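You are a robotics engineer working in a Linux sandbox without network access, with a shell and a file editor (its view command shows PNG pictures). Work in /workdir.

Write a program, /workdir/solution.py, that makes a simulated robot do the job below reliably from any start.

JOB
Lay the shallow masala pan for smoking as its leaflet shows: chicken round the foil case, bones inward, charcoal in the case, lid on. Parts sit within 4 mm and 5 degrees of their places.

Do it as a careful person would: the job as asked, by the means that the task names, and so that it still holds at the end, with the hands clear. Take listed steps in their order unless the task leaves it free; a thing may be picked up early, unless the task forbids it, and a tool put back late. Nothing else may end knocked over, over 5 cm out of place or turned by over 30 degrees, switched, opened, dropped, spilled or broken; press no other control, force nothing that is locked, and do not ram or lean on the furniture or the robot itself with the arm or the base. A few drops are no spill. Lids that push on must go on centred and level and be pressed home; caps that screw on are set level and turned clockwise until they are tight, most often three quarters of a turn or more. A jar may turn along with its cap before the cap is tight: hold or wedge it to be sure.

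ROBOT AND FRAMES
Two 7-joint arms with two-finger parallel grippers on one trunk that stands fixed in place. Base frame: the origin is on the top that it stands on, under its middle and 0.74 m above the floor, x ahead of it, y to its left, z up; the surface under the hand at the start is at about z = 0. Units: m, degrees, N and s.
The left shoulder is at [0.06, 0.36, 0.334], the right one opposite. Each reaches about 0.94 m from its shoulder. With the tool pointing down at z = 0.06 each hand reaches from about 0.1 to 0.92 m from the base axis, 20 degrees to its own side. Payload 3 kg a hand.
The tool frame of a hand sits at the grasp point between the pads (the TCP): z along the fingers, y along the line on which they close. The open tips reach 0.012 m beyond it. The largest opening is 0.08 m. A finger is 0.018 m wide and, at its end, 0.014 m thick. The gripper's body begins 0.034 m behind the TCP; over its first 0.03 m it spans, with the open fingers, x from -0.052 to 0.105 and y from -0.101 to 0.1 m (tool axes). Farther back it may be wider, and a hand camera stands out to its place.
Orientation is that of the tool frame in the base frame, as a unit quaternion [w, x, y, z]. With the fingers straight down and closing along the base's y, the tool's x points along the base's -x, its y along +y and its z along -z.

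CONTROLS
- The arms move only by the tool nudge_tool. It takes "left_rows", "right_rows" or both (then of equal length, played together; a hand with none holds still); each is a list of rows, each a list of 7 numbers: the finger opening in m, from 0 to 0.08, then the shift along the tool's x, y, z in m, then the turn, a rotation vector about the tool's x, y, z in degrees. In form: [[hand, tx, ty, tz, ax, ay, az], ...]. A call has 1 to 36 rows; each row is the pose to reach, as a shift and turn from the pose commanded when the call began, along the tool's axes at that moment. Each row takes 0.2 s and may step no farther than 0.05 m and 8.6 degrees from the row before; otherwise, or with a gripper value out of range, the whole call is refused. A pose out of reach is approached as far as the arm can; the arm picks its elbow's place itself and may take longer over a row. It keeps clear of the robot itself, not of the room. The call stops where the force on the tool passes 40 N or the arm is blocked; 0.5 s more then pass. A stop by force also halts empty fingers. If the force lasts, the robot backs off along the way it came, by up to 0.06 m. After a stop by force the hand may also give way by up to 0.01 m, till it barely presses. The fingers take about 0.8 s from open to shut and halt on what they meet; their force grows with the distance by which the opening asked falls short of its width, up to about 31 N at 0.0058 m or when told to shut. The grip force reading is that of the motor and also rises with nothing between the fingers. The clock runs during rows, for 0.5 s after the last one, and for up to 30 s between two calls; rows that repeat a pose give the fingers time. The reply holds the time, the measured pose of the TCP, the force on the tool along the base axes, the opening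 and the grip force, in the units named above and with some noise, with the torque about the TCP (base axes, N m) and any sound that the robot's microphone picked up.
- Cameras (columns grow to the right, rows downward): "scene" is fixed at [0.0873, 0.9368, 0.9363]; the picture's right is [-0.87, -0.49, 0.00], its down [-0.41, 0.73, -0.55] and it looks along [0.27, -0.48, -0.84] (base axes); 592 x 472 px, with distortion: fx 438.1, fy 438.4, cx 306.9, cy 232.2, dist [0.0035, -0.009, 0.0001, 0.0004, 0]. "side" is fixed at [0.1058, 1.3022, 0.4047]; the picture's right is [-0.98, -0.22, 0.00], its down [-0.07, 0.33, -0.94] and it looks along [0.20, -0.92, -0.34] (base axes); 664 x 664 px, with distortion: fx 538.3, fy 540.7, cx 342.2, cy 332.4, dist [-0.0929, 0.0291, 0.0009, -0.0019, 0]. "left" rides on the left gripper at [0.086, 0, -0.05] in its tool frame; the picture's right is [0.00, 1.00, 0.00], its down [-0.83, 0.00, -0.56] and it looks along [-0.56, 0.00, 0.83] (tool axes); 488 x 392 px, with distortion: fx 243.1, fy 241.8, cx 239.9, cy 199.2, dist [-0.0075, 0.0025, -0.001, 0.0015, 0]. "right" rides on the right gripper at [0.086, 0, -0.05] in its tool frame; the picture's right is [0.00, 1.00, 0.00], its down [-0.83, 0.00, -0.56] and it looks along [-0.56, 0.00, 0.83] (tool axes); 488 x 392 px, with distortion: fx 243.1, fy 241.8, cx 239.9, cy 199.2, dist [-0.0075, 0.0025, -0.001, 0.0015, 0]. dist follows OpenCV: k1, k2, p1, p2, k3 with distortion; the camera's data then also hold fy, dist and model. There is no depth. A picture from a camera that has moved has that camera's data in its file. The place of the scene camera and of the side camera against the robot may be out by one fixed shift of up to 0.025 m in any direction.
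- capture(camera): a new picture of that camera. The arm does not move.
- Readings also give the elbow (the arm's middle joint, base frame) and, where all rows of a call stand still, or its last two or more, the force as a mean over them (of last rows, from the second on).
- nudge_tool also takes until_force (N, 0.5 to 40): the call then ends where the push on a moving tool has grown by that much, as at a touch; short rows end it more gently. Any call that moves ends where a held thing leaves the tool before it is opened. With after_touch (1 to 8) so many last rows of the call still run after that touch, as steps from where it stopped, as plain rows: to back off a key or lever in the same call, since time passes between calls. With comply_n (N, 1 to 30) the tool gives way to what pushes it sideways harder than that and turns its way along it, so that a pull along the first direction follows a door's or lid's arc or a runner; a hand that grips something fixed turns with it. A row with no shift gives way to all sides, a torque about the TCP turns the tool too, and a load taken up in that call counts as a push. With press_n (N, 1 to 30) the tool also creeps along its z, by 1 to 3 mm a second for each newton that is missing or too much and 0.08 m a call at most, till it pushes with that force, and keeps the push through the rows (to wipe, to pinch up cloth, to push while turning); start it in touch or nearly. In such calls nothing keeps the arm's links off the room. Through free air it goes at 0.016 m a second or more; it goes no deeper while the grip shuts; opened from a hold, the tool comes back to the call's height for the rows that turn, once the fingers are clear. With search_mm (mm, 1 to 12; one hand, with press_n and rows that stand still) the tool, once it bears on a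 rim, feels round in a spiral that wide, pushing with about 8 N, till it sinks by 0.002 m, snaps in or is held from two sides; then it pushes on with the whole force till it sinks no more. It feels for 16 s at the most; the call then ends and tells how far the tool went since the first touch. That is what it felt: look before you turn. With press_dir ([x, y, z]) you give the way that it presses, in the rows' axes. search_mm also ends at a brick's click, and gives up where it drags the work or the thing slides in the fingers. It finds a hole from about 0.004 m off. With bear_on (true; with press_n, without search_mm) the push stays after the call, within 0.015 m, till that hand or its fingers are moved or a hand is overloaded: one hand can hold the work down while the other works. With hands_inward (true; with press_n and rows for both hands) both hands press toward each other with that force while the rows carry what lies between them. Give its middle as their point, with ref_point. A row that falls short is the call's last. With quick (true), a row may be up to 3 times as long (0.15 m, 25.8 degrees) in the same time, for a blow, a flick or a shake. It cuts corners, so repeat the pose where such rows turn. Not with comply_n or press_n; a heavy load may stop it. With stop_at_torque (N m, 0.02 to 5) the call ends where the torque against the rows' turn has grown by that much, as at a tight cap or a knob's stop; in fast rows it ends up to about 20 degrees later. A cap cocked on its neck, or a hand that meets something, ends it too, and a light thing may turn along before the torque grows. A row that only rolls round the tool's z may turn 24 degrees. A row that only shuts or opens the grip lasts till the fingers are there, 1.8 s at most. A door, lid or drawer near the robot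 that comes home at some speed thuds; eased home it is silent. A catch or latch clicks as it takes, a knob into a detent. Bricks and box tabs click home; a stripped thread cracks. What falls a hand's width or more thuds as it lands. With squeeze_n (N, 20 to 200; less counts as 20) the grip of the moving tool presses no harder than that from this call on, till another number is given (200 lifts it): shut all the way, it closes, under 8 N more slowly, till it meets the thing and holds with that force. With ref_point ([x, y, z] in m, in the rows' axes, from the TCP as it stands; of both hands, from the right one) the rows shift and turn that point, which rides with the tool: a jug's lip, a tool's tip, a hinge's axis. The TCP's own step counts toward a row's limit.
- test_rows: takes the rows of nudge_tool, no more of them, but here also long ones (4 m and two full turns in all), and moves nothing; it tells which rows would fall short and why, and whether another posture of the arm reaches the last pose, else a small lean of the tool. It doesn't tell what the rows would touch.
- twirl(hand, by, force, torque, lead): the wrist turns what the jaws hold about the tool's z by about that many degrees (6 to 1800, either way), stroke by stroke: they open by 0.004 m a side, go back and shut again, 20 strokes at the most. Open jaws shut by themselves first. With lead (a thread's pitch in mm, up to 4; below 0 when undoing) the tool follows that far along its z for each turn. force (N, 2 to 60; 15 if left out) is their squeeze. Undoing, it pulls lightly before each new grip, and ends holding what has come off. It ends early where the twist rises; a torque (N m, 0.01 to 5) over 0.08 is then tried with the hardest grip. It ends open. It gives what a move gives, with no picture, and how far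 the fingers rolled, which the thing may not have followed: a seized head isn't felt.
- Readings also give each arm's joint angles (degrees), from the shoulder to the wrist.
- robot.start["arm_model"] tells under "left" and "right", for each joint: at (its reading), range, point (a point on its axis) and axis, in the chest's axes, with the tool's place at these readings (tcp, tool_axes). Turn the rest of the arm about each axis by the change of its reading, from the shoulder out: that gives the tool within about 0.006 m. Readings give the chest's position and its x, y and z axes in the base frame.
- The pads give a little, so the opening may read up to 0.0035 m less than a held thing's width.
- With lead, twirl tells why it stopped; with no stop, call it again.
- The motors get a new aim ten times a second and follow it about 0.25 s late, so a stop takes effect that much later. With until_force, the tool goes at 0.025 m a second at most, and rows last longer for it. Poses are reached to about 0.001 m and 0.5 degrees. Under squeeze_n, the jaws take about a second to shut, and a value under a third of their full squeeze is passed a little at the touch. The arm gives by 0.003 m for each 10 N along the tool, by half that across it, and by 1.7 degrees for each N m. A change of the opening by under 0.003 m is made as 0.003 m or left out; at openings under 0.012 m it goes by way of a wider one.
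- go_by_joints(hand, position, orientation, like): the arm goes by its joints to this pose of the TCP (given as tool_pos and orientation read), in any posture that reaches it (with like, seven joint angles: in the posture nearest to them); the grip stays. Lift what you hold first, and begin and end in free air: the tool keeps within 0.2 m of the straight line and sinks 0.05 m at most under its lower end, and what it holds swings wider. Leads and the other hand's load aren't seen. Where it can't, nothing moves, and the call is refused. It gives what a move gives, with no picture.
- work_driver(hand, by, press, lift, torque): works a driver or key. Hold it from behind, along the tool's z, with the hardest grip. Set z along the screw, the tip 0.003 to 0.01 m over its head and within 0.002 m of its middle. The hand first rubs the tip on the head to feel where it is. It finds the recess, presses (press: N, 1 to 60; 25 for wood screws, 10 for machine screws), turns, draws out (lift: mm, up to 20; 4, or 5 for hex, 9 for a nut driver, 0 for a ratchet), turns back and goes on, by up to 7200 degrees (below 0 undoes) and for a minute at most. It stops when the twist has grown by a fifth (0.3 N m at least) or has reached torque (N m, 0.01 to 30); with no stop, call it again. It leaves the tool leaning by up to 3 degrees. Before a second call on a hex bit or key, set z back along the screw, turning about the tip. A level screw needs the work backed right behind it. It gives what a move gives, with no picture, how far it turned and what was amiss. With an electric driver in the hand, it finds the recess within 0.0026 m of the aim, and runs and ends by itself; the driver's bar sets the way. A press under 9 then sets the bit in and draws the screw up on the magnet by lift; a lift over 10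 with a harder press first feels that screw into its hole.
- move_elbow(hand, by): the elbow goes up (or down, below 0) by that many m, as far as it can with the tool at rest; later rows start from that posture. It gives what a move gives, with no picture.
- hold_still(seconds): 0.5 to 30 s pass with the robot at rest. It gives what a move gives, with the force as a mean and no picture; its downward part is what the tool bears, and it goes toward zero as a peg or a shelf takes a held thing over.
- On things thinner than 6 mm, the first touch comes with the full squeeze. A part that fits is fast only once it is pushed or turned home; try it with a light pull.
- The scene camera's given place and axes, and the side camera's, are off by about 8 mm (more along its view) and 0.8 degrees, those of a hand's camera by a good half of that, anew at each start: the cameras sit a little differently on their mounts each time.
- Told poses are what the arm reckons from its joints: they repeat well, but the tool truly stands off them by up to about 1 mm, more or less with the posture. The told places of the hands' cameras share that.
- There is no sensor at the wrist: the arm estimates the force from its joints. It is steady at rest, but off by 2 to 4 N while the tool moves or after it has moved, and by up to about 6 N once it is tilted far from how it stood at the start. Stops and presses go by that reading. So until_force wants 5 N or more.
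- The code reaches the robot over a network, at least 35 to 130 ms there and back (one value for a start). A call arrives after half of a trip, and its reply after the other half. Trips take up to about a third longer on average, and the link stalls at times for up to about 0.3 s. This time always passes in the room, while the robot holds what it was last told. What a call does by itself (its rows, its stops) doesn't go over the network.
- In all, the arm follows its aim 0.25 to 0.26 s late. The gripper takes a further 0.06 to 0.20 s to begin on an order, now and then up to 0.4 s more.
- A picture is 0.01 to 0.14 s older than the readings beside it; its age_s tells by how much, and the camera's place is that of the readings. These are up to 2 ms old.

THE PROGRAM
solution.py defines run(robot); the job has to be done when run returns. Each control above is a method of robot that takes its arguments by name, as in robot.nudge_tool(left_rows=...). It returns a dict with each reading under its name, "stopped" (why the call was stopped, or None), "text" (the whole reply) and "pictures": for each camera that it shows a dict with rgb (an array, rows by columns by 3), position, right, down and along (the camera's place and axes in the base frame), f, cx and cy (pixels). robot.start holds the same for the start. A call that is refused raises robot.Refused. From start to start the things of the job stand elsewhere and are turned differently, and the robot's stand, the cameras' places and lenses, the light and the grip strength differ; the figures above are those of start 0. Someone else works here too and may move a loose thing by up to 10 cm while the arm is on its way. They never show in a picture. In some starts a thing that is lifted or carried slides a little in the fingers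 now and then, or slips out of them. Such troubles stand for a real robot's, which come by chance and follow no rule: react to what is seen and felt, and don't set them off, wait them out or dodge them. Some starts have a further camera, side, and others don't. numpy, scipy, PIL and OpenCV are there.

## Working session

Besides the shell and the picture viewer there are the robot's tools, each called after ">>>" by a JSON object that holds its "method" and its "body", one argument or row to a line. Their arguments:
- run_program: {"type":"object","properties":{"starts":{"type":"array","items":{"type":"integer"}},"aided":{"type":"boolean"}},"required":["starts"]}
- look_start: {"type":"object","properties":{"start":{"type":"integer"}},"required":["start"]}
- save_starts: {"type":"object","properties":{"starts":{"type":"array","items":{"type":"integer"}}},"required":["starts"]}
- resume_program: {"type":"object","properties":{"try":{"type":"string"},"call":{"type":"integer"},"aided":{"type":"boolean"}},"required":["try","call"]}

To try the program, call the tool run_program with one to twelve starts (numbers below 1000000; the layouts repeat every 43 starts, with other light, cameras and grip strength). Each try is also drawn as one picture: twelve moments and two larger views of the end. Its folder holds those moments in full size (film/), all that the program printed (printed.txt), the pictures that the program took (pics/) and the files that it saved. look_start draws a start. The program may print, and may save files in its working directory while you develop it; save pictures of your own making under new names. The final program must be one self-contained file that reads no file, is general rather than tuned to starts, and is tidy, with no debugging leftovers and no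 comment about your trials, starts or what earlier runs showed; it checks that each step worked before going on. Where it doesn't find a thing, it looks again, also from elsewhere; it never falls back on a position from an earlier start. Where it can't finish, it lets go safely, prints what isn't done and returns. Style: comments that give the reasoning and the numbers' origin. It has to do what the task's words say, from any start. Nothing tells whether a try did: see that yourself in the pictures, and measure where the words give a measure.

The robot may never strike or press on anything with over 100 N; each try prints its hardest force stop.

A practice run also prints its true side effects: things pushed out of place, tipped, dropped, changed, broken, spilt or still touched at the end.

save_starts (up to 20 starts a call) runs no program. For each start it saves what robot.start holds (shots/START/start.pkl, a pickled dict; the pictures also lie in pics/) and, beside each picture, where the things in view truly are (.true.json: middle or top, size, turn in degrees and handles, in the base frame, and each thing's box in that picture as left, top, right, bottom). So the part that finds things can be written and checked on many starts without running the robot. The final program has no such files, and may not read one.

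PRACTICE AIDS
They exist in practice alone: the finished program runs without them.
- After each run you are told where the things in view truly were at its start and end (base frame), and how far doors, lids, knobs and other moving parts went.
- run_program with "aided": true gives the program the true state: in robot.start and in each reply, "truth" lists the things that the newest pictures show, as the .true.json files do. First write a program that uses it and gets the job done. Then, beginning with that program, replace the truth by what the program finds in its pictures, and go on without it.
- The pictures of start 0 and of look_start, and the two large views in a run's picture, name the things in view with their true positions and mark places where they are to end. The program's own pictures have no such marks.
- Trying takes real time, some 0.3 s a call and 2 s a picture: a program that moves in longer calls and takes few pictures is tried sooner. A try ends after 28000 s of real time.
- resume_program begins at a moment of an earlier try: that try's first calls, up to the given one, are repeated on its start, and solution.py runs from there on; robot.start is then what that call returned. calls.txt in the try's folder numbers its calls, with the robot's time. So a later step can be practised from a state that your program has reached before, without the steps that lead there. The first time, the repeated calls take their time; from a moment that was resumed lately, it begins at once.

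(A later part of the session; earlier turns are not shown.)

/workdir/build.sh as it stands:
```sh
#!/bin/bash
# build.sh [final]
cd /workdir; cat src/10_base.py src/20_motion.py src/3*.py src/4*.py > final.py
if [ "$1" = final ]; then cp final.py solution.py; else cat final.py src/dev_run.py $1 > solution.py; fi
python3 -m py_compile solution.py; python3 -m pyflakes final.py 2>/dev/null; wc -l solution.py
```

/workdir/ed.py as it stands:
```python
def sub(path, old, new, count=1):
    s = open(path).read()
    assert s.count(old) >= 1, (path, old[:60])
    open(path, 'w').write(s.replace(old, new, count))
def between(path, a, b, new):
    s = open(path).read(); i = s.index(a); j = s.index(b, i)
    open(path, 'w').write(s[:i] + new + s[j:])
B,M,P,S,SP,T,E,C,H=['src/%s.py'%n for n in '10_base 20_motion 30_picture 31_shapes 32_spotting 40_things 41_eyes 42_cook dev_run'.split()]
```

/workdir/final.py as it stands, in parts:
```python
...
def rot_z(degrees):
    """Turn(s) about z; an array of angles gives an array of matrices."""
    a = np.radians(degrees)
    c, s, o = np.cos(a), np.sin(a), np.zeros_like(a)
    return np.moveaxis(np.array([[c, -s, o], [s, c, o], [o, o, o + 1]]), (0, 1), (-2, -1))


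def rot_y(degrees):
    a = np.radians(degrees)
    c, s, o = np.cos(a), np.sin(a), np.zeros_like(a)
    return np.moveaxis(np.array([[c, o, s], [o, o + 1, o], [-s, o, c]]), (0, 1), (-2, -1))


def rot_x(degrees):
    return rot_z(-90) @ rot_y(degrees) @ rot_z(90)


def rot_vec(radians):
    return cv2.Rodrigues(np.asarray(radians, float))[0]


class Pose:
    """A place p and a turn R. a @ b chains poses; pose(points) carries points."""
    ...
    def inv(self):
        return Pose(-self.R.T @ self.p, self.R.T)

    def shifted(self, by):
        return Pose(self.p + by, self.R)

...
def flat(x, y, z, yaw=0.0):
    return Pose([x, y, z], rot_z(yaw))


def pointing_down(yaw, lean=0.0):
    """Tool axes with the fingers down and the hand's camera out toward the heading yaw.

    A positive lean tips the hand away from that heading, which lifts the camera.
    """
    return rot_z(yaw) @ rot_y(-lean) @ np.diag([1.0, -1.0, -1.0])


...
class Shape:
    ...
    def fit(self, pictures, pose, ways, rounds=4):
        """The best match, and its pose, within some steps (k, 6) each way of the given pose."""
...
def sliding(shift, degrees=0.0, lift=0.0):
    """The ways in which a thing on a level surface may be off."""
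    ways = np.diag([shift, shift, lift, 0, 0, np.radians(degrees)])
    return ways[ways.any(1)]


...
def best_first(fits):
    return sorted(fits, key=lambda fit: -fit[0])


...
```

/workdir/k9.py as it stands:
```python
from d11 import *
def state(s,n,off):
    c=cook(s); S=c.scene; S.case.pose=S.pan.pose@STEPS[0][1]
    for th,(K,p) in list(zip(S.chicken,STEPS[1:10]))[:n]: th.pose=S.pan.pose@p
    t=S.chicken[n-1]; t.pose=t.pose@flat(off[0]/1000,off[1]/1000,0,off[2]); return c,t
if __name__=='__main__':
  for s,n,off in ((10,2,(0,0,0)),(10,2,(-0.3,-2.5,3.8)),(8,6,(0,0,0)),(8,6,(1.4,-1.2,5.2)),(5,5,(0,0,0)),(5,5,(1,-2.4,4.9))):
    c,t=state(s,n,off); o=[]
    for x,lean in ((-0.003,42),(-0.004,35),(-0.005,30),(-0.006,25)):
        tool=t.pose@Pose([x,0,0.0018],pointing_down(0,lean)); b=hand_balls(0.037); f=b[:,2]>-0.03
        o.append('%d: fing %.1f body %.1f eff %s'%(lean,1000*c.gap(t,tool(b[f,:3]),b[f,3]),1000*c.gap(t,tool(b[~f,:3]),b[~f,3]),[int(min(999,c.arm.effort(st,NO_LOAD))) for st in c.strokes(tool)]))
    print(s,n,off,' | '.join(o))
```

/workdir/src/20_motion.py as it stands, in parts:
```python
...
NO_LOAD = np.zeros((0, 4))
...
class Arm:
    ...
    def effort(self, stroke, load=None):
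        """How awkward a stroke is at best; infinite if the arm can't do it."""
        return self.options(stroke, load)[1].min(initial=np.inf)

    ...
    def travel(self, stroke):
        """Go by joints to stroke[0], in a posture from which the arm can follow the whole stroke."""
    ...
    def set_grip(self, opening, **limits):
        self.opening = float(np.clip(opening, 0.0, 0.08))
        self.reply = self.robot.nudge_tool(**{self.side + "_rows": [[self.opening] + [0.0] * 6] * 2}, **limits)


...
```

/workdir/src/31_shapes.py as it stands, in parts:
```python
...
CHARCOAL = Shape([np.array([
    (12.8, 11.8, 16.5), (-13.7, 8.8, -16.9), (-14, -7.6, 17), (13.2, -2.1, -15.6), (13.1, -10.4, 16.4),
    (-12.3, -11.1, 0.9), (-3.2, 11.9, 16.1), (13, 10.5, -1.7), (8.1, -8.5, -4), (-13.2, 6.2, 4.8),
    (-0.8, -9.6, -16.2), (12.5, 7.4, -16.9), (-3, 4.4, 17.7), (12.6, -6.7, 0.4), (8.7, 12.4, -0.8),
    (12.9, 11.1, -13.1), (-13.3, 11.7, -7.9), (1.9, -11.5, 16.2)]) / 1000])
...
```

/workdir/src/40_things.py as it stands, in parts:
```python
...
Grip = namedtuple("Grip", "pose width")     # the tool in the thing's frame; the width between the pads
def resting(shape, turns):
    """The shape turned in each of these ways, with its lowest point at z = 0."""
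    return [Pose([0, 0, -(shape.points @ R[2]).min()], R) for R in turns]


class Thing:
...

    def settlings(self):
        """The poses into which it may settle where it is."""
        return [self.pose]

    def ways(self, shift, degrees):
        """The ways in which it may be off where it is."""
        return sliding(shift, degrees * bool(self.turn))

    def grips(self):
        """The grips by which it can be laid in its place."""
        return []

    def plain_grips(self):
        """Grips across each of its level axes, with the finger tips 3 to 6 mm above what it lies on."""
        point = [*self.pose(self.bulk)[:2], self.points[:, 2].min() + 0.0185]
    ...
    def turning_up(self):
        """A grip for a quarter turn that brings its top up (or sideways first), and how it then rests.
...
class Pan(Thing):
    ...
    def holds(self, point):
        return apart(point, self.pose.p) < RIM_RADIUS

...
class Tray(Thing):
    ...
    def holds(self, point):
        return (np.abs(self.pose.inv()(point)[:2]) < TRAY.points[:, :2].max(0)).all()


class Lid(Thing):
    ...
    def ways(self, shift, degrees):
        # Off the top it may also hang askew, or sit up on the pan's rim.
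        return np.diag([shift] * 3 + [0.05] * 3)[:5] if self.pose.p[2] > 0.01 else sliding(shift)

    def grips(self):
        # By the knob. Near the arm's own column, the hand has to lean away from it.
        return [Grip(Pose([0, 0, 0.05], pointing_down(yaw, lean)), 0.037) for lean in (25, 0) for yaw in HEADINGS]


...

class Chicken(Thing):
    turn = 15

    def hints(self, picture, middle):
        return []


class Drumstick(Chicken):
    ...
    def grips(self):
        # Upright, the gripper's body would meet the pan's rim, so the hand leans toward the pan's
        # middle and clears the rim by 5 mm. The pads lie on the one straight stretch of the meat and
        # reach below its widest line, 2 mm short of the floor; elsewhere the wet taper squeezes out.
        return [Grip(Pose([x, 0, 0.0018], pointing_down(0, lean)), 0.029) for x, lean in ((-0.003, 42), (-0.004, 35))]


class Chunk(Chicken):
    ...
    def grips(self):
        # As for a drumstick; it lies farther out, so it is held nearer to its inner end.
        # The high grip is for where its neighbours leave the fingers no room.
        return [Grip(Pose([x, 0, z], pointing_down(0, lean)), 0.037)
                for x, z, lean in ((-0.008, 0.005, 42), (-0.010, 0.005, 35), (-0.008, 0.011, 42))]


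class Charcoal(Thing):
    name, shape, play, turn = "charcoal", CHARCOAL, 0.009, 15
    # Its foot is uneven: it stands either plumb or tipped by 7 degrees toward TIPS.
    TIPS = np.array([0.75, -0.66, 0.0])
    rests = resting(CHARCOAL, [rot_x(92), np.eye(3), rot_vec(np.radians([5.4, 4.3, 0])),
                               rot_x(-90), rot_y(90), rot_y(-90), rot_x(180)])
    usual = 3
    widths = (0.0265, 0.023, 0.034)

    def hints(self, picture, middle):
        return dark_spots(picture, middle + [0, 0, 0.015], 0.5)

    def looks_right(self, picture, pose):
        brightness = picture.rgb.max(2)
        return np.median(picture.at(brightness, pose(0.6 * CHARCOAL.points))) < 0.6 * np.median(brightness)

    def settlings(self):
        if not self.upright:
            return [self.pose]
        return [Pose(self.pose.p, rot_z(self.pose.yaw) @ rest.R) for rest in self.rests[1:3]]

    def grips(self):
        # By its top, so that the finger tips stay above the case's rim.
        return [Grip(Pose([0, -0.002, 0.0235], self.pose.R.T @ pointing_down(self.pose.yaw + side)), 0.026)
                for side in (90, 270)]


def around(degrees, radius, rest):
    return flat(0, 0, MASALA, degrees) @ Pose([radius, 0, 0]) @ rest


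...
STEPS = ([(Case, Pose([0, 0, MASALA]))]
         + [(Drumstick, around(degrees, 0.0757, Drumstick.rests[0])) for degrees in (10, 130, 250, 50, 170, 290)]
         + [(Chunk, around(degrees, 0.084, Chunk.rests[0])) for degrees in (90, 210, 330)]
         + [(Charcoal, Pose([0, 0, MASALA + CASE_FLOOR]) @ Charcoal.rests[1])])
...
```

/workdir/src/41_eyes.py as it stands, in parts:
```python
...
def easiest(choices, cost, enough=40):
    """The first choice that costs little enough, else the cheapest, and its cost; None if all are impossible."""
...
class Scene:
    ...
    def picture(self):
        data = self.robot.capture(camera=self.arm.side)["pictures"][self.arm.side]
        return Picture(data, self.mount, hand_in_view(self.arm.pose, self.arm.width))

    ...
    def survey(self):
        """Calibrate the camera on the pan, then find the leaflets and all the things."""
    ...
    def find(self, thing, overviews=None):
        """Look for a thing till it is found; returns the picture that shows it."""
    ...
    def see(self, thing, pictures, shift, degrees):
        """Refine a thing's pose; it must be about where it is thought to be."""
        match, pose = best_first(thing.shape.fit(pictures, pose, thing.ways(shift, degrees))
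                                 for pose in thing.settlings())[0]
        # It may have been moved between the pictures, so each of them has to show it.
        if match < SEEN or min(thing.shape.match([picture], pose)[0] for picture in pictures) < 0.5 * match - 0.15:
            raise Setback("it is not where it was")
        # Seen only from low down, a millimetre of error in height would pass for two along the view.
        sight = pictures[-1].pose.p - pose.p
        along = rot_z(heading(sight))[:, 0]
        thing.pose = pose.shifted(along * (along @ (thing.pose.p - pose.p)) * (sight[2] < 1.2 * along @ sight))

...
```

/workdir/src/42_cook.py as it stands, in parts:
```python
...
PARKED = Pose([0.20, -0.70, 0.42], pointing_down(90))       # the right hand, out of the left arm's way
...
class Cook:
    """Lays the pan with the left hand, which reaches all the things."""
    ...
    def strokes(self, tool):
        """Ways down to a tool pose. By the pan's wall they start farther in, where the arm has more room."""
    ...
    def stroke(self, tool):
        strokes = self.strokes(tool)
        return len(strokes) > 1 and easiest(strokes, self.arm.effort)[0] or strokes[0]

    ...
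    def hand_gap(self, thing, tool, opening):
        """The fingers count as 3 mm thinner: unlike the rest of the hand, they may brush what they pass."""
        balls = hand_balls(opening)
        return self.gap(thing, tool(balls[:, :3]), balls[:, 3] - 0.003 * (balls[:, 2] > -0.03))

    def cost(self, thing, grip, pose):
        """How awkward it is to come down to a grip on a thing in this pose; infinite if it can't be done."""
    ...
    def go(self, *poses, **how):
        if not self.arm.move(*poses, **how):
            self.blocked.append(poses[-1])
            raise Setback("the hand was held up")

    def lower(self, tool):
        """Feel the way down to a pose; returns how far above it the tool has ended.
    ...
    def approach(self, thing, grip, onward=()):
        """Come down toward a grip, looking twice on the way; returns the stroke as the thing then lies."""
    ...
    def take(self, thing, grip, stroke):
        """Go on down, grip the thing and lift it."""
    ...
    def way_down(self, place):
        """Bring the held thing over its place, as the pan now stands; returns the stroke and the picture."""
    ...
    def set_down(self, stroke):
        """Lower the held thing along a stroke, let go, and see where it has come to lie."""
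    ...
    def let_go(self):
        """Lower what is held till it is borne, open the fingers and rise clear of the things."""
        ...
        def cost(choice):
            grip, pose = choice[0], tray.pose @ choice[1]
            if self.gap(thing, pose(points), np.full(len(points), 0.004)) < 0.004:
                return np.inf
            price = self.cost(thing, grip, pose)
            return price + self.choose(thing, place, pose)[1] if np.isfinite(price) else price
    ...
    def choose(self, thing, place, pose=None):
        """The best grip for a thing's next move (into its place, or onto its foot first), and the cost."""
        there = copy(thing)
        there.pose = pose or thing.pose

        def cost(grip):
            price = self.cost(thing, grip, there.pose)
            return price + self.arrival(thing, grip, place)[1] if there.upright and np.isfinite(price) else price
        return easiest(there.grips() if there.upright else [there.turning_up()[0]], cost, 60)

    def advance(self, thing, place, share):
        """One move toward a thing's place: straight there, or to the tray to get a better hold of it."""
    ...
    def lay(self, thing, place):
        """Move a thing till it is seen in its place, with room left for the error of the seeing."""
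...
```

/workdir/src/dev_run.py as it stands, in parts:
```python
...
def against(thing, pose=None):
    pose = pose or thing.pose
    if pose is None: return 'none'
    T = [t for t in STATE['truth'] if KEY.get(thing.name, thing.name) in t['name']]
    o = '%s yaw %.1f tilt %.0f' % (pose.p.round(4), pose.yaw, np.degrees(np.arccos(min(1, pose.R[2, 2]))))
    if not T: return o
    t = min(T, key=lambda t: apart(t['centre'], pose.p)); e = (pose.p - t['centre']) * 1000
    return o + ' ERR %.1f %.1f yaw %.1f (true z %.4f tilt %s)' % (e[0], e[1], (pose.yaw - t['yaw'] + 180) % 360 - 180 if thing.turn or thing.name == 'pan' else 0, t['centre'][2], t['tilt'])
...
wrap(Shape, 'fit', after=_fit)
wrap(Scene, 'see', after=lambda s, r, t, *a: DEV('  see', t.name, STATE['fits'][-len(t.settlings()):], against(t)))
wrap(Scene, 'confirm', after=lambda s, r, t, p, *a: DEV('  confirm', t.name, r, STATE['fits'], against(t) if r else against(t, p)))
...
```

```bash
cd /workdir && cat > e_2.py <<'EOF'
from ed import *
sub(T,'''        return [Grip(Pose([x, 0, 0.0018], pointing_down(0, lean)), 0.029) for x, lean in ((-0.003, 42), (-0.004, 35))]
''','''        return [Grip(Pose([x, 0, 0.0018], pointing_down(twist, lean)), 0.029)
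                for twist in self.TWISTS for x, lean in ((-0.003, 42), (-0.004, 35))]
''')
sub(T,'''        return [Grip(Pose([x, 0, z], pointing_down(0, lean)), 0.037)
                for x, z, lean in''','''        return [Grip(Pose([x, 0, z], pointing_down(twist, lean)), 0.037) for twist in self.TWISTS
                for x, z, lean in''')
sub(T,'''class Chicken(Thing):
    turn = 15
''','''class Chicken(Thing):
    turn = 15
    TWISTS = (0, 2, -2, 4, -4, 7, -7)       # each degree askew costs the hand 1 mm of its room in the pan
''')
between(T,'''    rests = resting(CHARCOAL, [rot_x(92)''','''    widths = (0.0265''','''    rests = resting(CHARCOAL, [rot_x(92), np.eye(3), rot_x(-90), rot_y(90), rot_y(-90), rot_x(180)])
    usual = 2
''')
between(T,'''    def settlings(self):
        if not self.upright''','''

def around''','''    def grips(self):
        # By its top, so that the finger tips stay above the case's rim. Over the middle of the
        # pan, the arm has room only if the hand leans away from it.
        return [Grip(Pose([0.003, 0, 0.024], pointing_down(yaw, lean)), 0.023)
                for yaw, lean in ((180, 18), (180, 8), (180, 25), (0, 0))]
''')
between(T,'''    def settlings(self):
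        """The poses''','''    def ways(''','')
sub(E,'''        match, pose = best_first(thing.shape.fit(pictures, pose, thing.ways(shift, degrees))
                                 for pose in thing.settlings())[0]
''','''        match, pose = thing.shape.fit(pictures, thing.pose, thing.ways(shift, degrees))
''')
sub(H,"STATE['fits'][-len(t.settlings()):]","STATE['fits'][-1:]")
EOF
python3 e_2.py && cat > k11.py <<'EOF'
from k9 import *
import time
for s,n,off in ((10,2,(0,0,0)),(10,2,(-0.3,-2.5,3.8)),(8,6,(1.4,-1.2,5.2)),(5,5,(1,-2.4,4.9)),(5,5,(3,3,-9)),(5,5,(3,-3,9)),(5,6,(6,0,0)),(5,6,(-6,0,0)),(5,9,(0,3,6)),(5,9,(4,0,-6)),(5,8,(0,-4,6)),(5,3,(0,0,15)),(5,3,(0,8,0))):
    c,t=state(s,n,off); t0=time.time(); g,p=c.choose(t,STEPS[n][1])
    print(s,n,off,g and (round(g.pose.yaw),g.pose.p),round(min(p,9999)),'%.1fs'%(time.time()-t0))
for s in (5,6,7,8,10,18,17,29,33):
    c,t=state(s,9,(0,0,0)); k=c.scene.charcoal; k.pose=c.scene.pan.pose@STEPS[-1][1]
    print(s,[int(min(999,c.cost(k,g,k.pose))) for g in k.grips()],[round(1000*c.hand_gap(k,k.pose@g.pose,0.032),1) for g in k.grips()])
EOF
python3 k11.py
```

```text
10 2 (0, 0, 0) (4, array([-0.003 ,  0.    ,  0.0018])) 136 1.6s
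10 2 (-0.3, -2.5, 3.8) (-2, array([-0.003 ,  0.    ,  0.0018])) 173 0.8s
8 6 (1.4, -1.2, 5.2) (-4, array([-0.003 ,  0.    ,  0.0018])) 278 0.7s
5 5 (1, -2.4, 4.9) (-4, array([-0.003 ,  0.    ,  0.0018])) 82 0.6s
5 5 (3, 3, -9) None 9999 0.1s
5 5 (3, -3, 9) None 9999 0.1s
5 6 (6, 0, 0) (0, array([-0.003 ,  0.    ,  0.0018])) 254 0.8s
5 6 (-6, 0, 0) (0, array([-0.004 ,  0.    ,  0.0018])) 223 2.2s
5 9 (0, 3, 6) (-2, array([-0.008,  0.   ,  0.011])) 121 1.9s
5 9 (4, 0, -6) (4, array([-0.008,  0.   ,  0.011])) 252 0.7s
5 8 (0, -4, 6) None 9999 0.3s
5 3 (0, 0, 15) None 9999 0.0s
5 3 (0, 8, 0) (4, array([-0.003 ,  0.    ,  0.0018])) 89 0.8s
5 [21, 99, 10, 162] [np.float64(9.4), np.float64(9.5), np.float64(9.4), np.float64(9.7)]
6 [15, 81, 11, 136] [np.float64(9.4), np.float64(9.5), np.float64(9.4), np.float64(9.7)]
7 [15, 92, 11, 150] [np.float64(9.4), np.float64(9.5), np.float64(9.4), np.float64(9.7)]
8 [14, 79, 10, 140] [np.float64(9.4), np.float64(9.5), np.float64(9.4), np.float64(9.7)]
10 [16, 93, 11, 159] [np.float64(9.4), np.float64(9.5), np.float64(9.4), np.float64(9.7)]
18 [12, 52, 10, 113] [np.float64(9.4), np.float64(9.5), np.float64(9.4), np.float64(9.7)]
17 [49, 130, 13, 999] [np.float64(9.4), np.float64(9.5), np.float64(9.4), np.float64(9.7)]
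29 [5, 11, 5, 15] [np.float64(9.4), np.float64(9.5), np.float64(9.4), np.float64(9.7)]
33 [12, 33, 9, 84] [np.float64(9.4), np.float64(9.5), np.float64(9.4), np.float64(9.7)]
```

```bash
cd /workdir && cat > k12.py <<'EOF'
from k9 import *
for s,n in ((10,2),(8,6),(5,5),(5,3),(5,1),(5,4),(5,7),(5,8),(5,9)):
    c,t=state(s,n,(0,0,0))
    print(s,n,' '.join('%d/%d:%.1f,%d'%(g.pose.yaw,round(np.degrees(np.arcsin(g.pose.R[2,0]))),1000*c.hand_gap(t,t.pose@g.pose,g.width+t.play),min(999,min(c.arm.effort(st,NO_LOAD) for st in c.strokes(t.pose@g.pose)))) for g in t.grips()[:10]))
EOF
python3 k12.py
```

```text
10 2 0/42:5.4,72 0/35:5.1,114 2/42:5.0,73 2/35:3.1,114 -2/42:5.1,72 -2/35:3.2,107 4/42:3.1,35 4/35:1.1,68 -4/42:3.0,74 -4/35:1.0,101
8 6 0/42:5.2,117 0/35:5.1,117 2/42:5.0,134 2/35:3.1,123 -2/42:5.0,94 -2/35:3.1,120 4/42:3.0,123 4/35:1.0,110 -4/42:3.1,90 -4/35:1.1,93
5 5 0/42:5.4,10 0/35:5.1,20 2/42:5.1,11 2/35:3.0,21 -2/42:5.0,10 -2/35:3.1,25 4/42:2.9,9 4/35:1.0,17 -4/42:3.1,11 -4/35:1.1,29
5 3 0/42:5.2,18 0/35:5.1,56 2/42:5.0,22 2/35:3.1,65 -2/42:5.0,17 -2/35:3.2,48 4/42:3.1,27 4/35:1.1,73 -4/42:3.0,17 -4/35:1.0,42
5 1 0/42:5.2,999 0/35:5.1,92 2/42:5.0,999 2/35:3.1,95 -2/42:5.1,999 -2/35:3.1,90 4/42:2.9,999 4/35:1.1,100 -4/42:3.0,999 -4/35:1.0,88
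5 4 0/42:5.2,70 0/35:5.1,63 2/42:5.1,49 2/35:3.2,65 -2/42:5.0,89 -2/35:3.1,51 4/42:3.0,38 4/35:1.0,60 -4/42:3.1,95 -4/35:1.1,51
5 7 0/42:5.5,39 0/35:3.9,37 0/42:5.6,48 2/42:3.3,55 2/35:1.8,53 2/42:3.4,63 -2/42:3.3,21 -2/35:1.9,22 -2/42:3.3,30 4/42:1.1,70
5 8 0/42:5.5,10 0/35:3.9,26 0/42:5.5,10 2/42:3.3,10 2/35:2.0,28 2/42:3.4,9 -2/42:3.3,9 -2/35:2.0,23 -2/42:3.4,8 4/42:1.4,9
5 9 0/42:5.6,24 0/35:3.9,18 0/42:5.7,24 2/42:3.3,28 2/35:2.0,18 2/42:3.4,29 -2/42:3.3,21 -2/35:2.0,19 -2/42:3.3,21 4/42:1.4,33
```

```bash
cd /workdir && cat > e_3.py <<'EOF'
from ed import *
sub(T,'''        return [Grip(Pose([x, 0, 0.0018], pointing_down(twist, lean)), 0.029)
                for twist in self.TWISTS for x, lean in ((-0.003, 42), (-0.004, 35))]
''','''        return [Grip(Pose([x, 0, 0.0018], pointing_down(0, lean)), 0.029) for x, lean in ((-0.003, 42), (-0.004, 35))]
''')
sub(T,'''pointing_down(twist, lean)), 0.037) for twist in self.TWISTS
''','''pointing_down(0, lean)), 0.037)
''')
sub(T,'''    TWISTS = (0, 2, -2, 4, -4, 7, -7)       # each degree askew costs the hand 1 mm of its room in the pan
''','')
sub(C,'''        return easiest(there.grips() if there.upright else [there.turning_up()[0]], cost, 60)
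''','''        # Each degree that a piece lies askew in the pan takes 1 mm of the hand's room, unless the hand stays straight.
        twists = (0, 2, -2, 4, -4, 7, -7) if thing.turn and self.scene.pan.holds(there.pose.p) else (0,)
        return easiest([Grip(Pose(grip.pose.p, rot_z(twist) @ grip.pose.R), grip.width) for twist in twists
                        for grip in (there.grips() if there.upright else [there.turning_up()[0]])], cost, 60)
''')
sub(T,"((180, 18), (180, 8), (180, 25), (0, 0))","((180, 18), (180, 26))")
EOF
python3 e_3.py && cat > x6.py <<'EOF'

def _work(self):
    scene, arm = self.scene, self.arm
    self.room.arms["right"].travel([PARKED]); arm.set_grip(0.08); scene.survey()
    self.lay(scene.case, STEPS[0][1]); k = scene.charcoal; place = STEPS[-1][1]
    def truth():
        scene.picture(); u = [t for t in STATE['truth'] if 'charcoal' in t['name']]; c = [t for t in STATE['truth'] if 'case' in t['name']]
        if not u: return '?'
        u = u[0]; G = scene.pan.pose
        return '[%.0f %.0f y%.0f t%d]' % (*(G.inv()(u['centre']) * 1000)[:2], (u['yaw'] - G.yaw + 180) % 360 - 180, u['tilt']) + ('c%.0f,%.0f' % tuple((G.inv()(c[0]['centre']) * 1000)[:2]) if c else '')
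    while not k.upright: self.advance(k, place, 0.65)
    out = open('x.txt', 'a')
    trials = [(lean, roll, pitch) for lean in (18, 26) for roll in (0, -2, -4, 2) for pitch in (0, -2)]
    for lean, roll, pitch in trials:
        try:
            grip = Grip(Pose([0.003, 0, 0.024], pointing_down(180, lean)), 0.023)
            st = self.approach(k, grip); o = 'from ' + truth() + ' err ' + against(k).split('ERR')[-1][:20]
            self.take(k, grip, st); o += ' w%.1f' % (arm.width * 1000)
            hover, low, tool = self.way_down(place @ Pose([0, 0, 0], rot_x(roll) @ rot_y(pitch)))[0]
            self.go(low, step=0.02); o += ' hand' + truth()
            o += ' up%.1f' % (1000 * self.lower(tool.shifted([0, 0, -0.0005]))); k.pose, self.held, arm.load = scene.pan.pose @ place, None, NO_LOAD
            arm.set_grip(arm.width + 0.009); o += ' free' + truth()
            away = -k.pose.R @ Charcoal.TIPS; here = arm.pose.shifted([0, 0, 0.001]); slack = (arm.width - 0.0232) / 2 / 0.66
            self.go(here.shifted((slack - 0.002) * away), step=0.002); self.go(here.shifted((slack + 0.0007) * away), step=0.001); o += ' s%.1f' % (1000 * (away @ (arm.pose.p - here.p) - slack))
            self.go(here.shifted((slack - 0.004) * away), step=0.001)
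            self.go(low, step=0.01); o += ' end' + truth()
            self.go(hover)
            print(lean, roll, pitch, o, file=out, flush=True)
        except Setback as e:
            print(lean, roll, pitch, 'failed', e, file=out, flush=True); self.let_go(); scene.find(k)
Cook.work = _work
EOF
./build.sh x6.py
```

```text
1643 solution.py
```

>>> {"method": "run_program", "body": {
  "starts": [6,10],
  "aided": true
}}

```text
start 6: the program ran to its end; ended at 169 s after 106 calls; force stops 0; side effects: none; picture: runs/045_start6/film.png
truly, at the start (base frame, m): shallow masala pan middle [0.312, 0.502, 0.038], turned 5.0 degrees; marinated drumstick middle [0.243, 0.866, 0.019], turned 1.0 degrees; marinated drumstick middle [0.249, 0.798, 0.019], turned 1.0 degrees; marinated thigh chunk middle [0.254, 0.73, 0.02], turned 1.0 degrees; marinated drumstick middle [0.341, 0.874, 0.019], turned 5.0 degrees; marinated drumstick middle [0.346, 0.806, 0.019], turned 5.0 degrees; marinated thigh chunk middle [0.351, 0.738, 0.02], turned 5.0 degrees; marinated drumstick middle [0.439, 0.882, 0.019], turned 9.0 degrees; marinated drumstick middle [0.444, 0.815, 0.019], turned 9.0 degrees; marinated thigh chunk middle [0.449, 0.747, 0.02], turned 9.0 degrees; pleated foil case middle [0.676, 0.266, 0.015], turned 11.0 degrees; charcoal chunk middle [0.499, 0.149, 0.012], turned 53.0 degrees; domed pan lid middle [0.263, 0.184, 0.029], turned 92.0 degrees; green tikka cube middle [0.446, -0.005, 0.026], turned -83.0 degrees; green tikka cube middle [0.446, -0.075, 0.026], turned -97.0 degrees; green tikka cube middle [0.446, -0.145, 0.026], turned -90.0 degrees
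truly, at the end (base frame, m): shallow masala pan middle [0.312, 0.502, 0.038], turned 5.0 degrees; marinated drumstick middle [0.243, 0.866, 0.019], turned 1.0 degrees; marinated drumstick middle [0.249, 0.798, 0.019], turned 1.0 degrees; marinated thigh chunk middle [0.254, 0.73, 0.02], turned 1.0 degrees; marinated drumstick middle [0.341, 0.874, 0.019], turned 5.0 degrees; marinated drumstick middle [0.346, 0.806, 0.019], turned 5.0 degrees; marinated thigh chunk middle [0.351, 0.738, 0.02], turned 5.0 degrees; marinated drumstick middle [0.439, 0.882, 0.019], turned 9.0 degrees; marinated drumstick middle [0.444, 0.815, 0.019], turned 9.0 degrees; marinated thigh chunk middle [0.449, 0.747, 0.02], turned 9.0 degrees; pleated foil case middle [0.313, 0.502, 0.023], turned -164.0 degrees; charcoal chunk middle [0.499, 0.149, 0.012], turned 53.0 degrees; domed pan lid middle [0.263, 0.184, 0.029], turned 92.0 degrees; steel chicken tray middle [0.345, 0.805, 0.006], turned -85.0 degrees; smoking leaflet middle [0.624, 0.713, 0.133], turned -91.0 degrees; chilli cup middle [0.245, -0.79, 0.021], turned -90.0 degrees
truly, parts that move: light switch rocker turns from -7 (shut) to 7 (open) degrees: 7 at the start, 7 to 7 on the way, 7 at the end
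Not done: there is no way to take hold of it

start 10: the program ran to its end; ended at 183 s after 115 calls; force stops 0; side effects: none; picture: runs/045_start10/film.png
truly, at the start (base frame, m): shallow masala pan middle [0.326, 0.458, 0.038], turned -2.0 degrees; marinated drumstick middle [0.24, 0.836, 0.019], turned -5.0 degrees; marinated drumstick middle [0.239, 0.768, 0.019], turned -5.0 degrees; marinated thigh chunk middle [0.237, 0.7, 0.02], turned -5.0 degrees; marinated drumstick middle [0.338, 0.834, 0.019], turned -1.0 degrees; marinated drumstick middle [0.337, 0.766, 0.019], turned -1.0 degrees; marinated thigh chunk middle [0.335, 0.698, 0.02], turned -1.0 degrees; marinated drumstick middle [0.436, 0.833, 0.019], turned 3.0 degrees; marinated drumstick middle [0.435, 0.765, 0.019], turned 3.0 degrees; marinated thigh chunk middle [0.433, 0.696, 0.02], turned 3.0 degrees; pleated foil case middle [0.591, 0.299, 0.015], turned 165.0 degrees; charcoal chunk middle [0.54, 0.135, 0.012], turned 133.0 degrees; domed pan lid middle [0.251, 0.156, 0.029], turned -82.0 degrees; green tikka cube middle [0.446, -0.055, 0.026], turned -83.0 degrees; orange tikka cube middle [0.379, -0.055, 0.026], turned -97.0 degrees; green tikka cube middle [0.446, -0.125, 0.026], turned -97.0 degrees
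truly, at the end (base frame, m): shallow masala pan middle [0.326, 0.458, 0.038], turned -2.0 degrees; marinated drumstick middle [0.24, 0.836, 0.019], turned -5.0 degrees; marinated drumstick middle [0.239, 0.768, 0.019], turned -5.0 degrees; marinated thigh chunk middle [0.237, 0.7, 0.02], turned -5.0 degrees; marinated drumstick middle [0.338, 0.834, 0.019], turned -1.0 degrees; marinated drumstick middle [0.337, 0.766, 0.019], turned -1.0 degrees; marinated thigh chunk middle [0.335, 0.698, 0.02], turned -1.0 degrees; marinated drumstick middle [0.436, 0.833, 0.019], turned 3.0 degrees; marinated drumstick middle [0.435, 0.765, 0.019], turned 3.0 degrees; marinated thigh chunk middle [0.433, 0.696, 0.02], turned 3.0 degrees; pleated foil case middle [0.328, 0.459, 0.023], turned -155.0 degrees; charcoal chunk middle [0.54, 0.135, 0.012], turned 133.0 degrees; domed pan lid middle [0.251, 0.156, 0.029], turned -82.0 degrees; steel chicken tray middle [0.335, 0.765, 0.006], turned -91.0 degrees; smoking leaflet middle [0.628, 0.599, 0.133], turned -92.0 degrees; three-armed handle middle [0.337, -0.66, 0.016], turned -90.0 degrees
truly, parts that move: light switch rocker turns from -7 (shut) to 7 (open) degrees: 7 at the start, 7 to 7 on the way, 7 at the end
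Not done: there is no way to take hold of it
```

```bash
cd /workdir && python3 - <<'EOF'
from ed import *
sub('x6.py',"    while not k.upright: self.advance(k, place, 0.65)\n","""    g, rest = k.turning_up()
    spot, _ = easiest([flat(x, y, 0, yaw) @ rest for x, y in ((0.52, 0.27), (0.5, 0.22)) for yaw in range(0, 360, 30)], lambda p: self.cost(k, g, p) + self.choose(k, place, p)[1], 100)
    self.take(k, g, self.approach(k, g)); st = self.stroke(spot @ self.hold.inv()); arm.travel(st); self.set_down(st)
""")
EOF
./build.sh x6.py
```

```text
1645 solution.py
```

>>> {"method": "run_program", "body": {
  "starts": [6,10],
  "aided": true
}}

```text
start 6: the program ran to its end; ended at 613 s after 591 calls; force stops 0; side effects: none; picture: runs/046_start6/film.png
truly, at the start (base frame, m): shallow masala pan middle [0.312, 0.502, 0.038], turned 5.0 degrees; marinated drumstick middle [0.243, 0.866, 0.019], turned 1.0 degrees; marinated drumstick middle [0.249, 0.798, 0.019], turned 1.0 degrees; marinated thigh chunk middle [0.254, 0.73, 0.02], turned 1.0 degrees; marinated drumstick middle [0.341, 0.874, 0.019], turned 5.0 degrees; marinated drumstick middle [0.346, 0.806, 0.019], turned 5.0 degrees; marinated thigh chunk middle [0.351, 0.738, 0.02], turned 5.0 degrees; marinated drumstick middle [0.439, 0.882, 0.019], turned 9.0 degrees; marinated drumstick middle [0.444, 0.815, 0.019], turned 9.0 degrees; marinated thigh chunk middle [0.449, 0.747, 0.02], turned 9.0 degrees; pleated foil case middle [0.676, 0.266, 0.015], turned 11.0 degrees; charcoal chunk middle [0.499, 0.149, 0.012], turned 53.0 degrees; domed pan lid middle [0.263, 0.184, 0.029], turned 92.0 degrees; green tikka cube middle [0.446, -0.005, 0.026], turned -83.0 degrees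; green tikka cube middle [0.446, -0.075, 0.026], turned -97.0 degrees; green tikka cube middle [0.446, -0.145, 0.026], turned -90.0 degrees
truly, at the end (base frame, m): shallow masala pan middle [0.312, 0.502, 0.038], turned 5.0 degrees; marinated drumstick middle [0.243, 0.866, 0.019], turned 1.0 degrees; marinated drumstick middle [0.249, 0.798, 0.019], turned 1.0 degrees; marinated thigh chunk middle [0.254, 0.73, 0.02], turned 1.0 degrees; marinated drumstick middle [0.341, 0.874, 0.019], turned 5.0 degrees; marinated drumstick middle [0.346, 0.806, 0.019], turned 5.0 degrees; marinated thigh chunk middle [0.351, 0.738, 0.02], turned 5.0 degrees; marinated drumstick middle [0.439, 0.882, 0.019], turned 9.0 degrees; marinated drumstick middle [0.444, 0.815, 0.019], turned 9.0 degrees; marinated thigh chunk middle [0.449, 0.747, 0.02], turned 9.0 degrees; pleated foil case middle [0.311, 0.512, 0.023], turned 43.0 degrees; charcoal chunk middle [0.312, 0.502, 0.028], turned 5.0 degrees; domed pan lid middle [0.263, 0.184, 0.029], turned 92.0 degrees; steel chicken tray middle [0.345, 0.805, 0.006], turned -85.0 degrees; smoking leaflet middle [0.624, 0.713, 0.133], turned -91.0 degrees; chilli cup middle [0.245, -0.79, 0.021], turned -90.0 degrees
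truly, parts that move: light switch rocker turns from -7 (shut) to 7 (open) degrees: 7 at the start, 7 to 7 on the way, 7 at the end
foil case: it is not where it was

start 10: the program ran to its end; ended at 187 s after 119 calls; force stops 0; side effects: none; picture: runs/046_start10/film.png
truly, at the start (base frame, m): shallow masala pan middle [0.326, 0.458, 0.038], turned -2.0 degrees; marinated drumstick middle [0.24, 0.836, 0.019], turned -5.0 degrees; marinated drumstick middle [0.239, 0.768, 0.019], turned -5.0 degrees; marinated thigh chunk middle [0.237, 0.7, 0.02], turned -5.0 degrees; marinated drumstick middle [0.338, 0.834, 0.019], turned -1.0 degrees; marinated drumstick middle [0.337, 0.766, 0.019], turned -1.0 degrees; marinated thigh chunk middle [0.335, 0.698, 0.02], turned -1.0 degrees; marinated drumstick middle [0.436, 0.833, 0.019], turned 3.0 degrees; marinated drumstick middle [0.435, 0.765, 0.019], turned 3.0 degrees; marinated thigh chunk middle [0.433, 0.696, 0.02], turned 3.0 degrees; pleated foil case middle [0.591, 0.299, 0.015], turned 165.0 degrees; charcoal chunk middle [0.54, 0.135, 0.012], turned 133.0 degrees; domed pan lid middle [0.251, 0.156, 0.029], turned -82.0 degrees; green tikka cube middle [0.446, -0.055, 0.026], turned -83.0 degrees; orange tikka cube middle [0.379, -0.055, 0.026], turned -97.0 degrees; green tikka cube middle [0.446, -0.125, 0.026], turned -97.0 degrees
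truly, at the end (base frame, m): shallow masala pan middle [0.326, 0.458, 0.038], turned -2.0 degrees; marinated drumstick middle [0.24, 0.836, 0.019], turned -5.0 degrees; marinated drumstick middle [0.239, 0.768, 0.019], turned -5.0 degrees; marinated thigh chunk middle [0.237, 0.7, 0.02], turned -5.0 degrees; marinated drumstick middle [0.338, 0.834, 0.019], turned -1.0 degrees; marinated drumstick middle [0.337, 0.766, 0.019], turned -1.0 degrees; marinated thigh chunk middle [0.335, 0.698, 0.02], turned -1.0 degrees; marinated drumstick middle [0.436, 0.833, 0.019], turned 3.0 degrees; marinated drumstick middle [0.435, 0.765, 0.019], turned 3.0 degrees; marinated thigh chunk middle [0.433, 0.696, 0.02], turned 3.0 degrees; pleated foil case middle [0.328, 0.458, 0.023], turned -153.0 degrees; charcoal chunk middle [0.54, 0.135, 0.012], turned 133.0 degrees; domed pan lid middle [0.251, 0.156, 0.029], turned -82.0 degrees; smoking leaflet middle [0.628, 0.599, 0.133], turned -92.0 degrees; steel chicken tray middle [0.335, 0.765, 0.006], turned -91.0 degrees; three-armed handle middle [0.337, -0.66, 0.016], turned -90.0 degrees
truly, parts that move: light switch rocker turns from -7 (shut) to 7 (open) degrees: 7 at the start, 7 to 7 on the way, 7 at the end
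Not done: the left arm finds no way to [0.548 0.143 0.019]
```

```bash
cd /workdir && cat runs/046*/x.txt
```

```text
18 0 0 from [192 -246 y87 t7]c2,-1 err  2.1 -0.8 yaw -5.2 ( w22.8 hand[1 0 y0 t5]c2,-1 up0.3 free[-1 4 y0 t0]c2,1 s0.7 end[-1 4 y0 t7]c-0,4
18 0 -2 from [-1 4 y0 t7]c-0,4 err  -1.3 -1.5 yaw -4.1  w22.4 hand[1 1 y1 t4]c-0,2 up0.3 free[1 1 y1 t7]c-0,2 s1.0 end[-0 2 y0 t2]c-0,2
18 -2 0 from [-0 2 y0 t2]c-0,2 err  -0.3 -1.9 yaw -2.0  w22.4 hand[1 1 y0 t3]c-0,3 up0.7 free[2 2 y0 t7]c-1,4 s0.5 end[4 0 y0 t7]c1,4
18 -2 -2 from [4 0 y0 t7]c1,4 err  -1.3 -1.9 yaw -4.7  w22.4 hand[2 1 y1 t3]c1,2 up0.4 free[2 2 y0 t7]c1,4 s0.3 end[2 3 y1 t7]c1,5
18 -4 0 from [2 3 y1 t7]c1,5 err  -1.2 -2.2 yaw -4.5  w22.4 hand[1 2 y1 t4]c1,3 up1.2 free[1 4 y1 t0]c2,5 s1.1 end[5 5 y11 t7]c4,8
18 -4 -2 from [5 5 y11 t7]c4,8 err  -0.3 -1.2 yaw -3.0  w22.4 hand[0 1 y0 t3]c4,7 up0.6 free[1 2 y1 t0]c4,7 s1.5 end[1 2 y1 t0]c4,7
18 2 0 from [1 2 y1 t0]c4,7 err  -0.3 -0.9 yaw 1.3 ( w22.4 hand[-0 1 y-1 t3]c4,7 up0.8 free[1 -1 y-3 t8]c5,6 s1.4 end[-2 2 y-3 t7]c1,10
18 2 -2 from [-2 2 y-3 t7]c1,10 err  -0.9 -1.5 yaw -3.7  w22.4 hand[1 1 y0 t7]c2,9 up0.1 free[1 -0 y-2 t7]c3,7 s1.0 end[0 1 y-2 t7]c2,9
26 0 0 from [0 1 y-2 t7]c2,9 err  -1.1 -2.0 yaw -4.5  w22.8 hand[1 2 y3 t7]c1,8 up0.5 free[0 -1 y3 t10]c1,6 s0.1 end[-1 1 y3 t7]c-1,8
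26 0 -2 from [-1 1 y3 t7]c-1,8 err  -1.0 -1.7 yaw -3.1  w22.8 hand[2 0 y-2 t5]c-2,9 up0.5 free[3 0 y-3 t7]c-2,9 s0.6 end[3 1 y-2 t7]c-2,9
26 -2 0 from [3 1 y-2 t7]c-2,9 err  -1.1 -2.5 yaw -4.8  w22.8 hand[1 1 y-2 t5]c-2,11 up0.7 free[1 1 y-2 t7]c-2,10 s-0.4 end[1 1 y-1 t7]c-2,11
26 -2 -2 from [1 1 y-1 t7]c-2,11 err  -1.4 -2.0 yaw -5.2  w23.1 hand[2 1 y2 t5]c-2,10 up0.4 free[2 -1 y2 t7]c-2,10 s0.5 end[2 1 y3 t7]c-3,10
26 -4 0 from [2 1 y3 t7]c-3,10 err  -0.7 -1.7 yaw -3.5  w22.8 hand[2 1 y-3 t3]c-0,11 up1.1 free[2 0 y-2 t0]c-0,11 s1.0 end[2 0 y-2 t0]c-0,11
26 -4 -2 from [2 0 y-2 t0]c-0,11 err  -1.7 -0.8 yaw 2.0 ( w22.8 hand[3 1 y-2 t3]c-0,11 up0.5 free[2 0 y-2 t2]c-0,11 s0.7 end[2 1 y-2 t0]c-0,11
26 2 0 from [2 1 y-2 t0]c-0,11 err  -1.5 -1.2 yaw -1.5  w22.4 hand[3 0 y1 t6]c0,10 up0.7 free[3 -1 y-3 t7]c2,10 s0.5 end[2 0 y-3 t7]c1,11
26 2 -2 from [2 0 y-3 t7]c1,11 err  -1.0 -1.4 yaw -4.2  w22.8 hand[1 1 y2 t7]c1,9 up0.6 free[1 -1 y0 t7]c2,8 s1.5 end[1 0 y0 t7]c1,10
```

```bash
cd /workdir && tail -32 runs/046_start10/dev.txt | cut -c1-330
```

```text
96 161s    picture 18 approach
96 161s   see foil case [1.38] [0.5909 0.2998 0.    ] yaw 0.0 tilt 0 ERR -0.1 0.8 yaw 0.0 (true z 0.0150 tilt 0)
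97 162s       nudge [0.5902, 0.2997, 0.0654] [135, -55, -119, 112, -60, 74, 2] [-0.4, 1.4, -1.9] 0.0759   
98 162s    picture 19 approach
98 162s   see foil case [1.21] [0.5906 0.2999 0.    ] yaw 0.0 tilt 0 ERR -0.4 0.9 yaw 0.0 (true z 0.0150 tilt 0)
99 163s       nudge [0.5901, 0.2996, 0.0669] [134, -54, -119, 113, -61, 74, 3] [-0.1, 2.2, -1.7] 0.0759   
100 166s       nudge [0.5908, 0.3003, 0.0336] [136, -58, -122, 111, -63, 72, 3] [-0.7, 0.5, 1.4] 0.0759  {'until_force': 9} 
101 167s       nudge [0.5903, 0.2994, 0.0255] [137, -58, -123, 111, -64, 72, 4] [0.1, 1.2, -0.2] 0.0759  {'until_force': 7} 
102 169s       nudge [0.5903, 0.2994, 0.0256] [137, -58, -123, 111, -64, 72, 4] [-0.2, 1.1, -0.1] 0.0624   
103 170s       nudge [0.5907, 0.3, 0.1261] [130, -50, -113, 113, -56, 78, 0] [0.6, 2.4, -3.8] 0.0624   
103 170s  SET foil case [0.    0.    0.008] 45
104 172s       go_by [0.5124, 0.3177, 0.1738] [118, -40, -100, 128, -57, 85, 18] [2.0, 1.2, -2.5] 0.0624   
105 173s       go_by [0.4284, 0.3525, 0.1941] [106, -29, -86, 143, -58, 90, 36] [2.5, 2.3, -3.7] 0.0624   
106 174s       go_by [0.3756, 0.4255, 0.1506] [81, -41, -84, 151, -58, 83, 31] [0.5, 1.6, -2.9] 0.0624   
107 176s       go_by [0.3264, 0.458, 0.1331] [56, -49, -82, 159, -56, 73, 24] [0.5, -0.9, -0.9] 0.0624   
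108 176s       nudge [0.3274, 0.4581, 0.1339] [56, -49, -82, 159, -56, 73, 24] [1.0, -0.4, -2.5] 0.0624   
110 176s    picture 20 
110 176s   check pan True 1.50 [-0.3 -0.6  0. ] [0.3266 0.4578 0.    ] yaw -2.1 tilt 0 ERR 0.6 -0.2 yaw -0.1 (true z 0.0380 tilt 0)
111 178s       nudge [0.3265, 0.4578, 0.0735] [67, -46, -98, 158, -65, 64, 28] [-0.2, 0.4, 0.5] 0.0624   
112 180s       nudge [0.3264, 0.4584, 0.0416] [74, -47, -108, 156, -70, 61, 30] [-1.0, 0.3, -0.9] 0.0624  {'until_force': 9} 
113 181s       nudge [0.3269, 0.4579, 0.034] [76, -48, -110, 156, -72, 60, 31] [-1.2, -0.4, 0.5] 0.0624  {'until_force': 7} 
114 182s       nudge [0.3269, 0.4579, 0.034] [76, -48, -110, 156, -72, 60, 31] [-1.3, -0.2, 0.5] 0.0742   
115 184s       nudge [0.3273, 0.4579, 0.0731] [67, -45, -99, 158, -65, 63, 28] [-0.6, -0.1, -2.8] 0.0742   
116 184s    picture 21 set_down
117 185s       nudge [0.3268, 0.4573, 0.134] [56, -48, -82, 159, -56, 72, 24] [-0.8, 0.2, -2.6] 0.0742   
118 185s    picture 22 set_down
118 185s   see foil case [1.13] [0.3265 0.4571 0.008 ] yaw 42.9 tilt 0 ERR -1.5 -0.9 yaw 0.0 (true z 0.0230 tilt 0)
118 185s  LAID foil case seen [-0.5 -0.4  0. ] [-0.  0. -0.] TRUE [ 1.5 -1.4 15. ] yaw 0 tilt 0
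118 185s  TAKE charcoal [0.54  0.135 0.012] yaw -138 lean 54 width 0.026 cost inf
119 187s       nudge [0.3268, 0.4575, 0.1339] [56, -48, -82, 159, -56, 72, 24] [-0.9, 0.2, -2.8] 0.0403   
119 187s   !! approach the left arm finds no way to [0.548 0.143 0.019] match 1.13
119 187s END real 163 cpu 51
```

```bash
cd /workdir && python3 - <<'EOF'
s=open('x6.py').read()
i=s.index("    trials = ")
s=s[:i]+'''    rng = np.random.default_rng(int(robot_seed(self)))
    state = {0: 0, 1: 0}
    for n in range(36):
        try:
            lean = 14
            grip = Grip(Pose([0.001, 0, 0.025], pointing_down(180, lean)), 0.023)
            st = self.stroke(k.pose @ grip.pose); arm.set_grip(0.034); arm.travel(st); P = [scene.picture()]; self.go(st[1]); P.append(scene.picture())
            u = [t for t in STATE['truth'] if 'charcoal' in t['name']][0]; tipped = u['tilt'] > 4
            fits = [k.shape.fit(P, Pose(k.pose.p, rot_z(k.pose.yaw) @ R), sliding(0.005, 8)) for R in (np.eye(3), rot_vec(np.radians([5.4, 4.3, 0])))]
            k.pose = fits[tipped][1]
            o = 'from t%d m %.2f %.2f err' % (u['tilt'], fits[0][0], fits[1][0]) + against(k).split('ERR')[-1].split('(')[0]
            level = flat(*k.pose.p, k.pose.yaw); tool = flat(*k.pose([0, 0, 0.017]) - [0, 0, 0.017], k.pose.yaw) @ grip.pose
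            grip = Grip(k.pose.inv() @ tool, 0.023); st = self.stroke(tool)
            if n: arm.set_grip(0.032)
            self.take(k, grip, st); o += ' w%.1f' % (arm.width * 1000)
            roll, pitch = [(0, 0), (-2, 0), (2, 0), (-2, -2), (-4, -1), (1, 2)][state[tipped] % 6]; state[tipped] += 1
            st = self.stroke(scene.pan.pose @ place @ Pose([0, 0, 0], rot_x(roll) @ rot_y(pitch)) @ self.hold.inv()); arm.travel(st); hover, low, tool = st
            self.go(low, step=0.02); o += ' hand' + truth().split('c')[0]
            o += ' up%.1f' % (1000 * self.lower(tool)); o += ' f%.0f' % arm.reply['left_ft_force'][2]; k.pose, self.held, arm.load = scene.pan.pose @ place, None, NO_LOAD
            arm.set_grip(arm.width + 0.006); self.go(low, step=0.01); o += ' end' + truth()
            print(roll, pitch, o, file=out, flush=True)
        except Setback as e:
            print('failed', e, file=out, flush=True); self.let_go(); scene.find(k)
def robot_seed(c): return 1
Cook.work = _work
'''
open('x6.py','w').write(s)
EOF
./build.sh x6.py
```

```text
1651 solution.py
```

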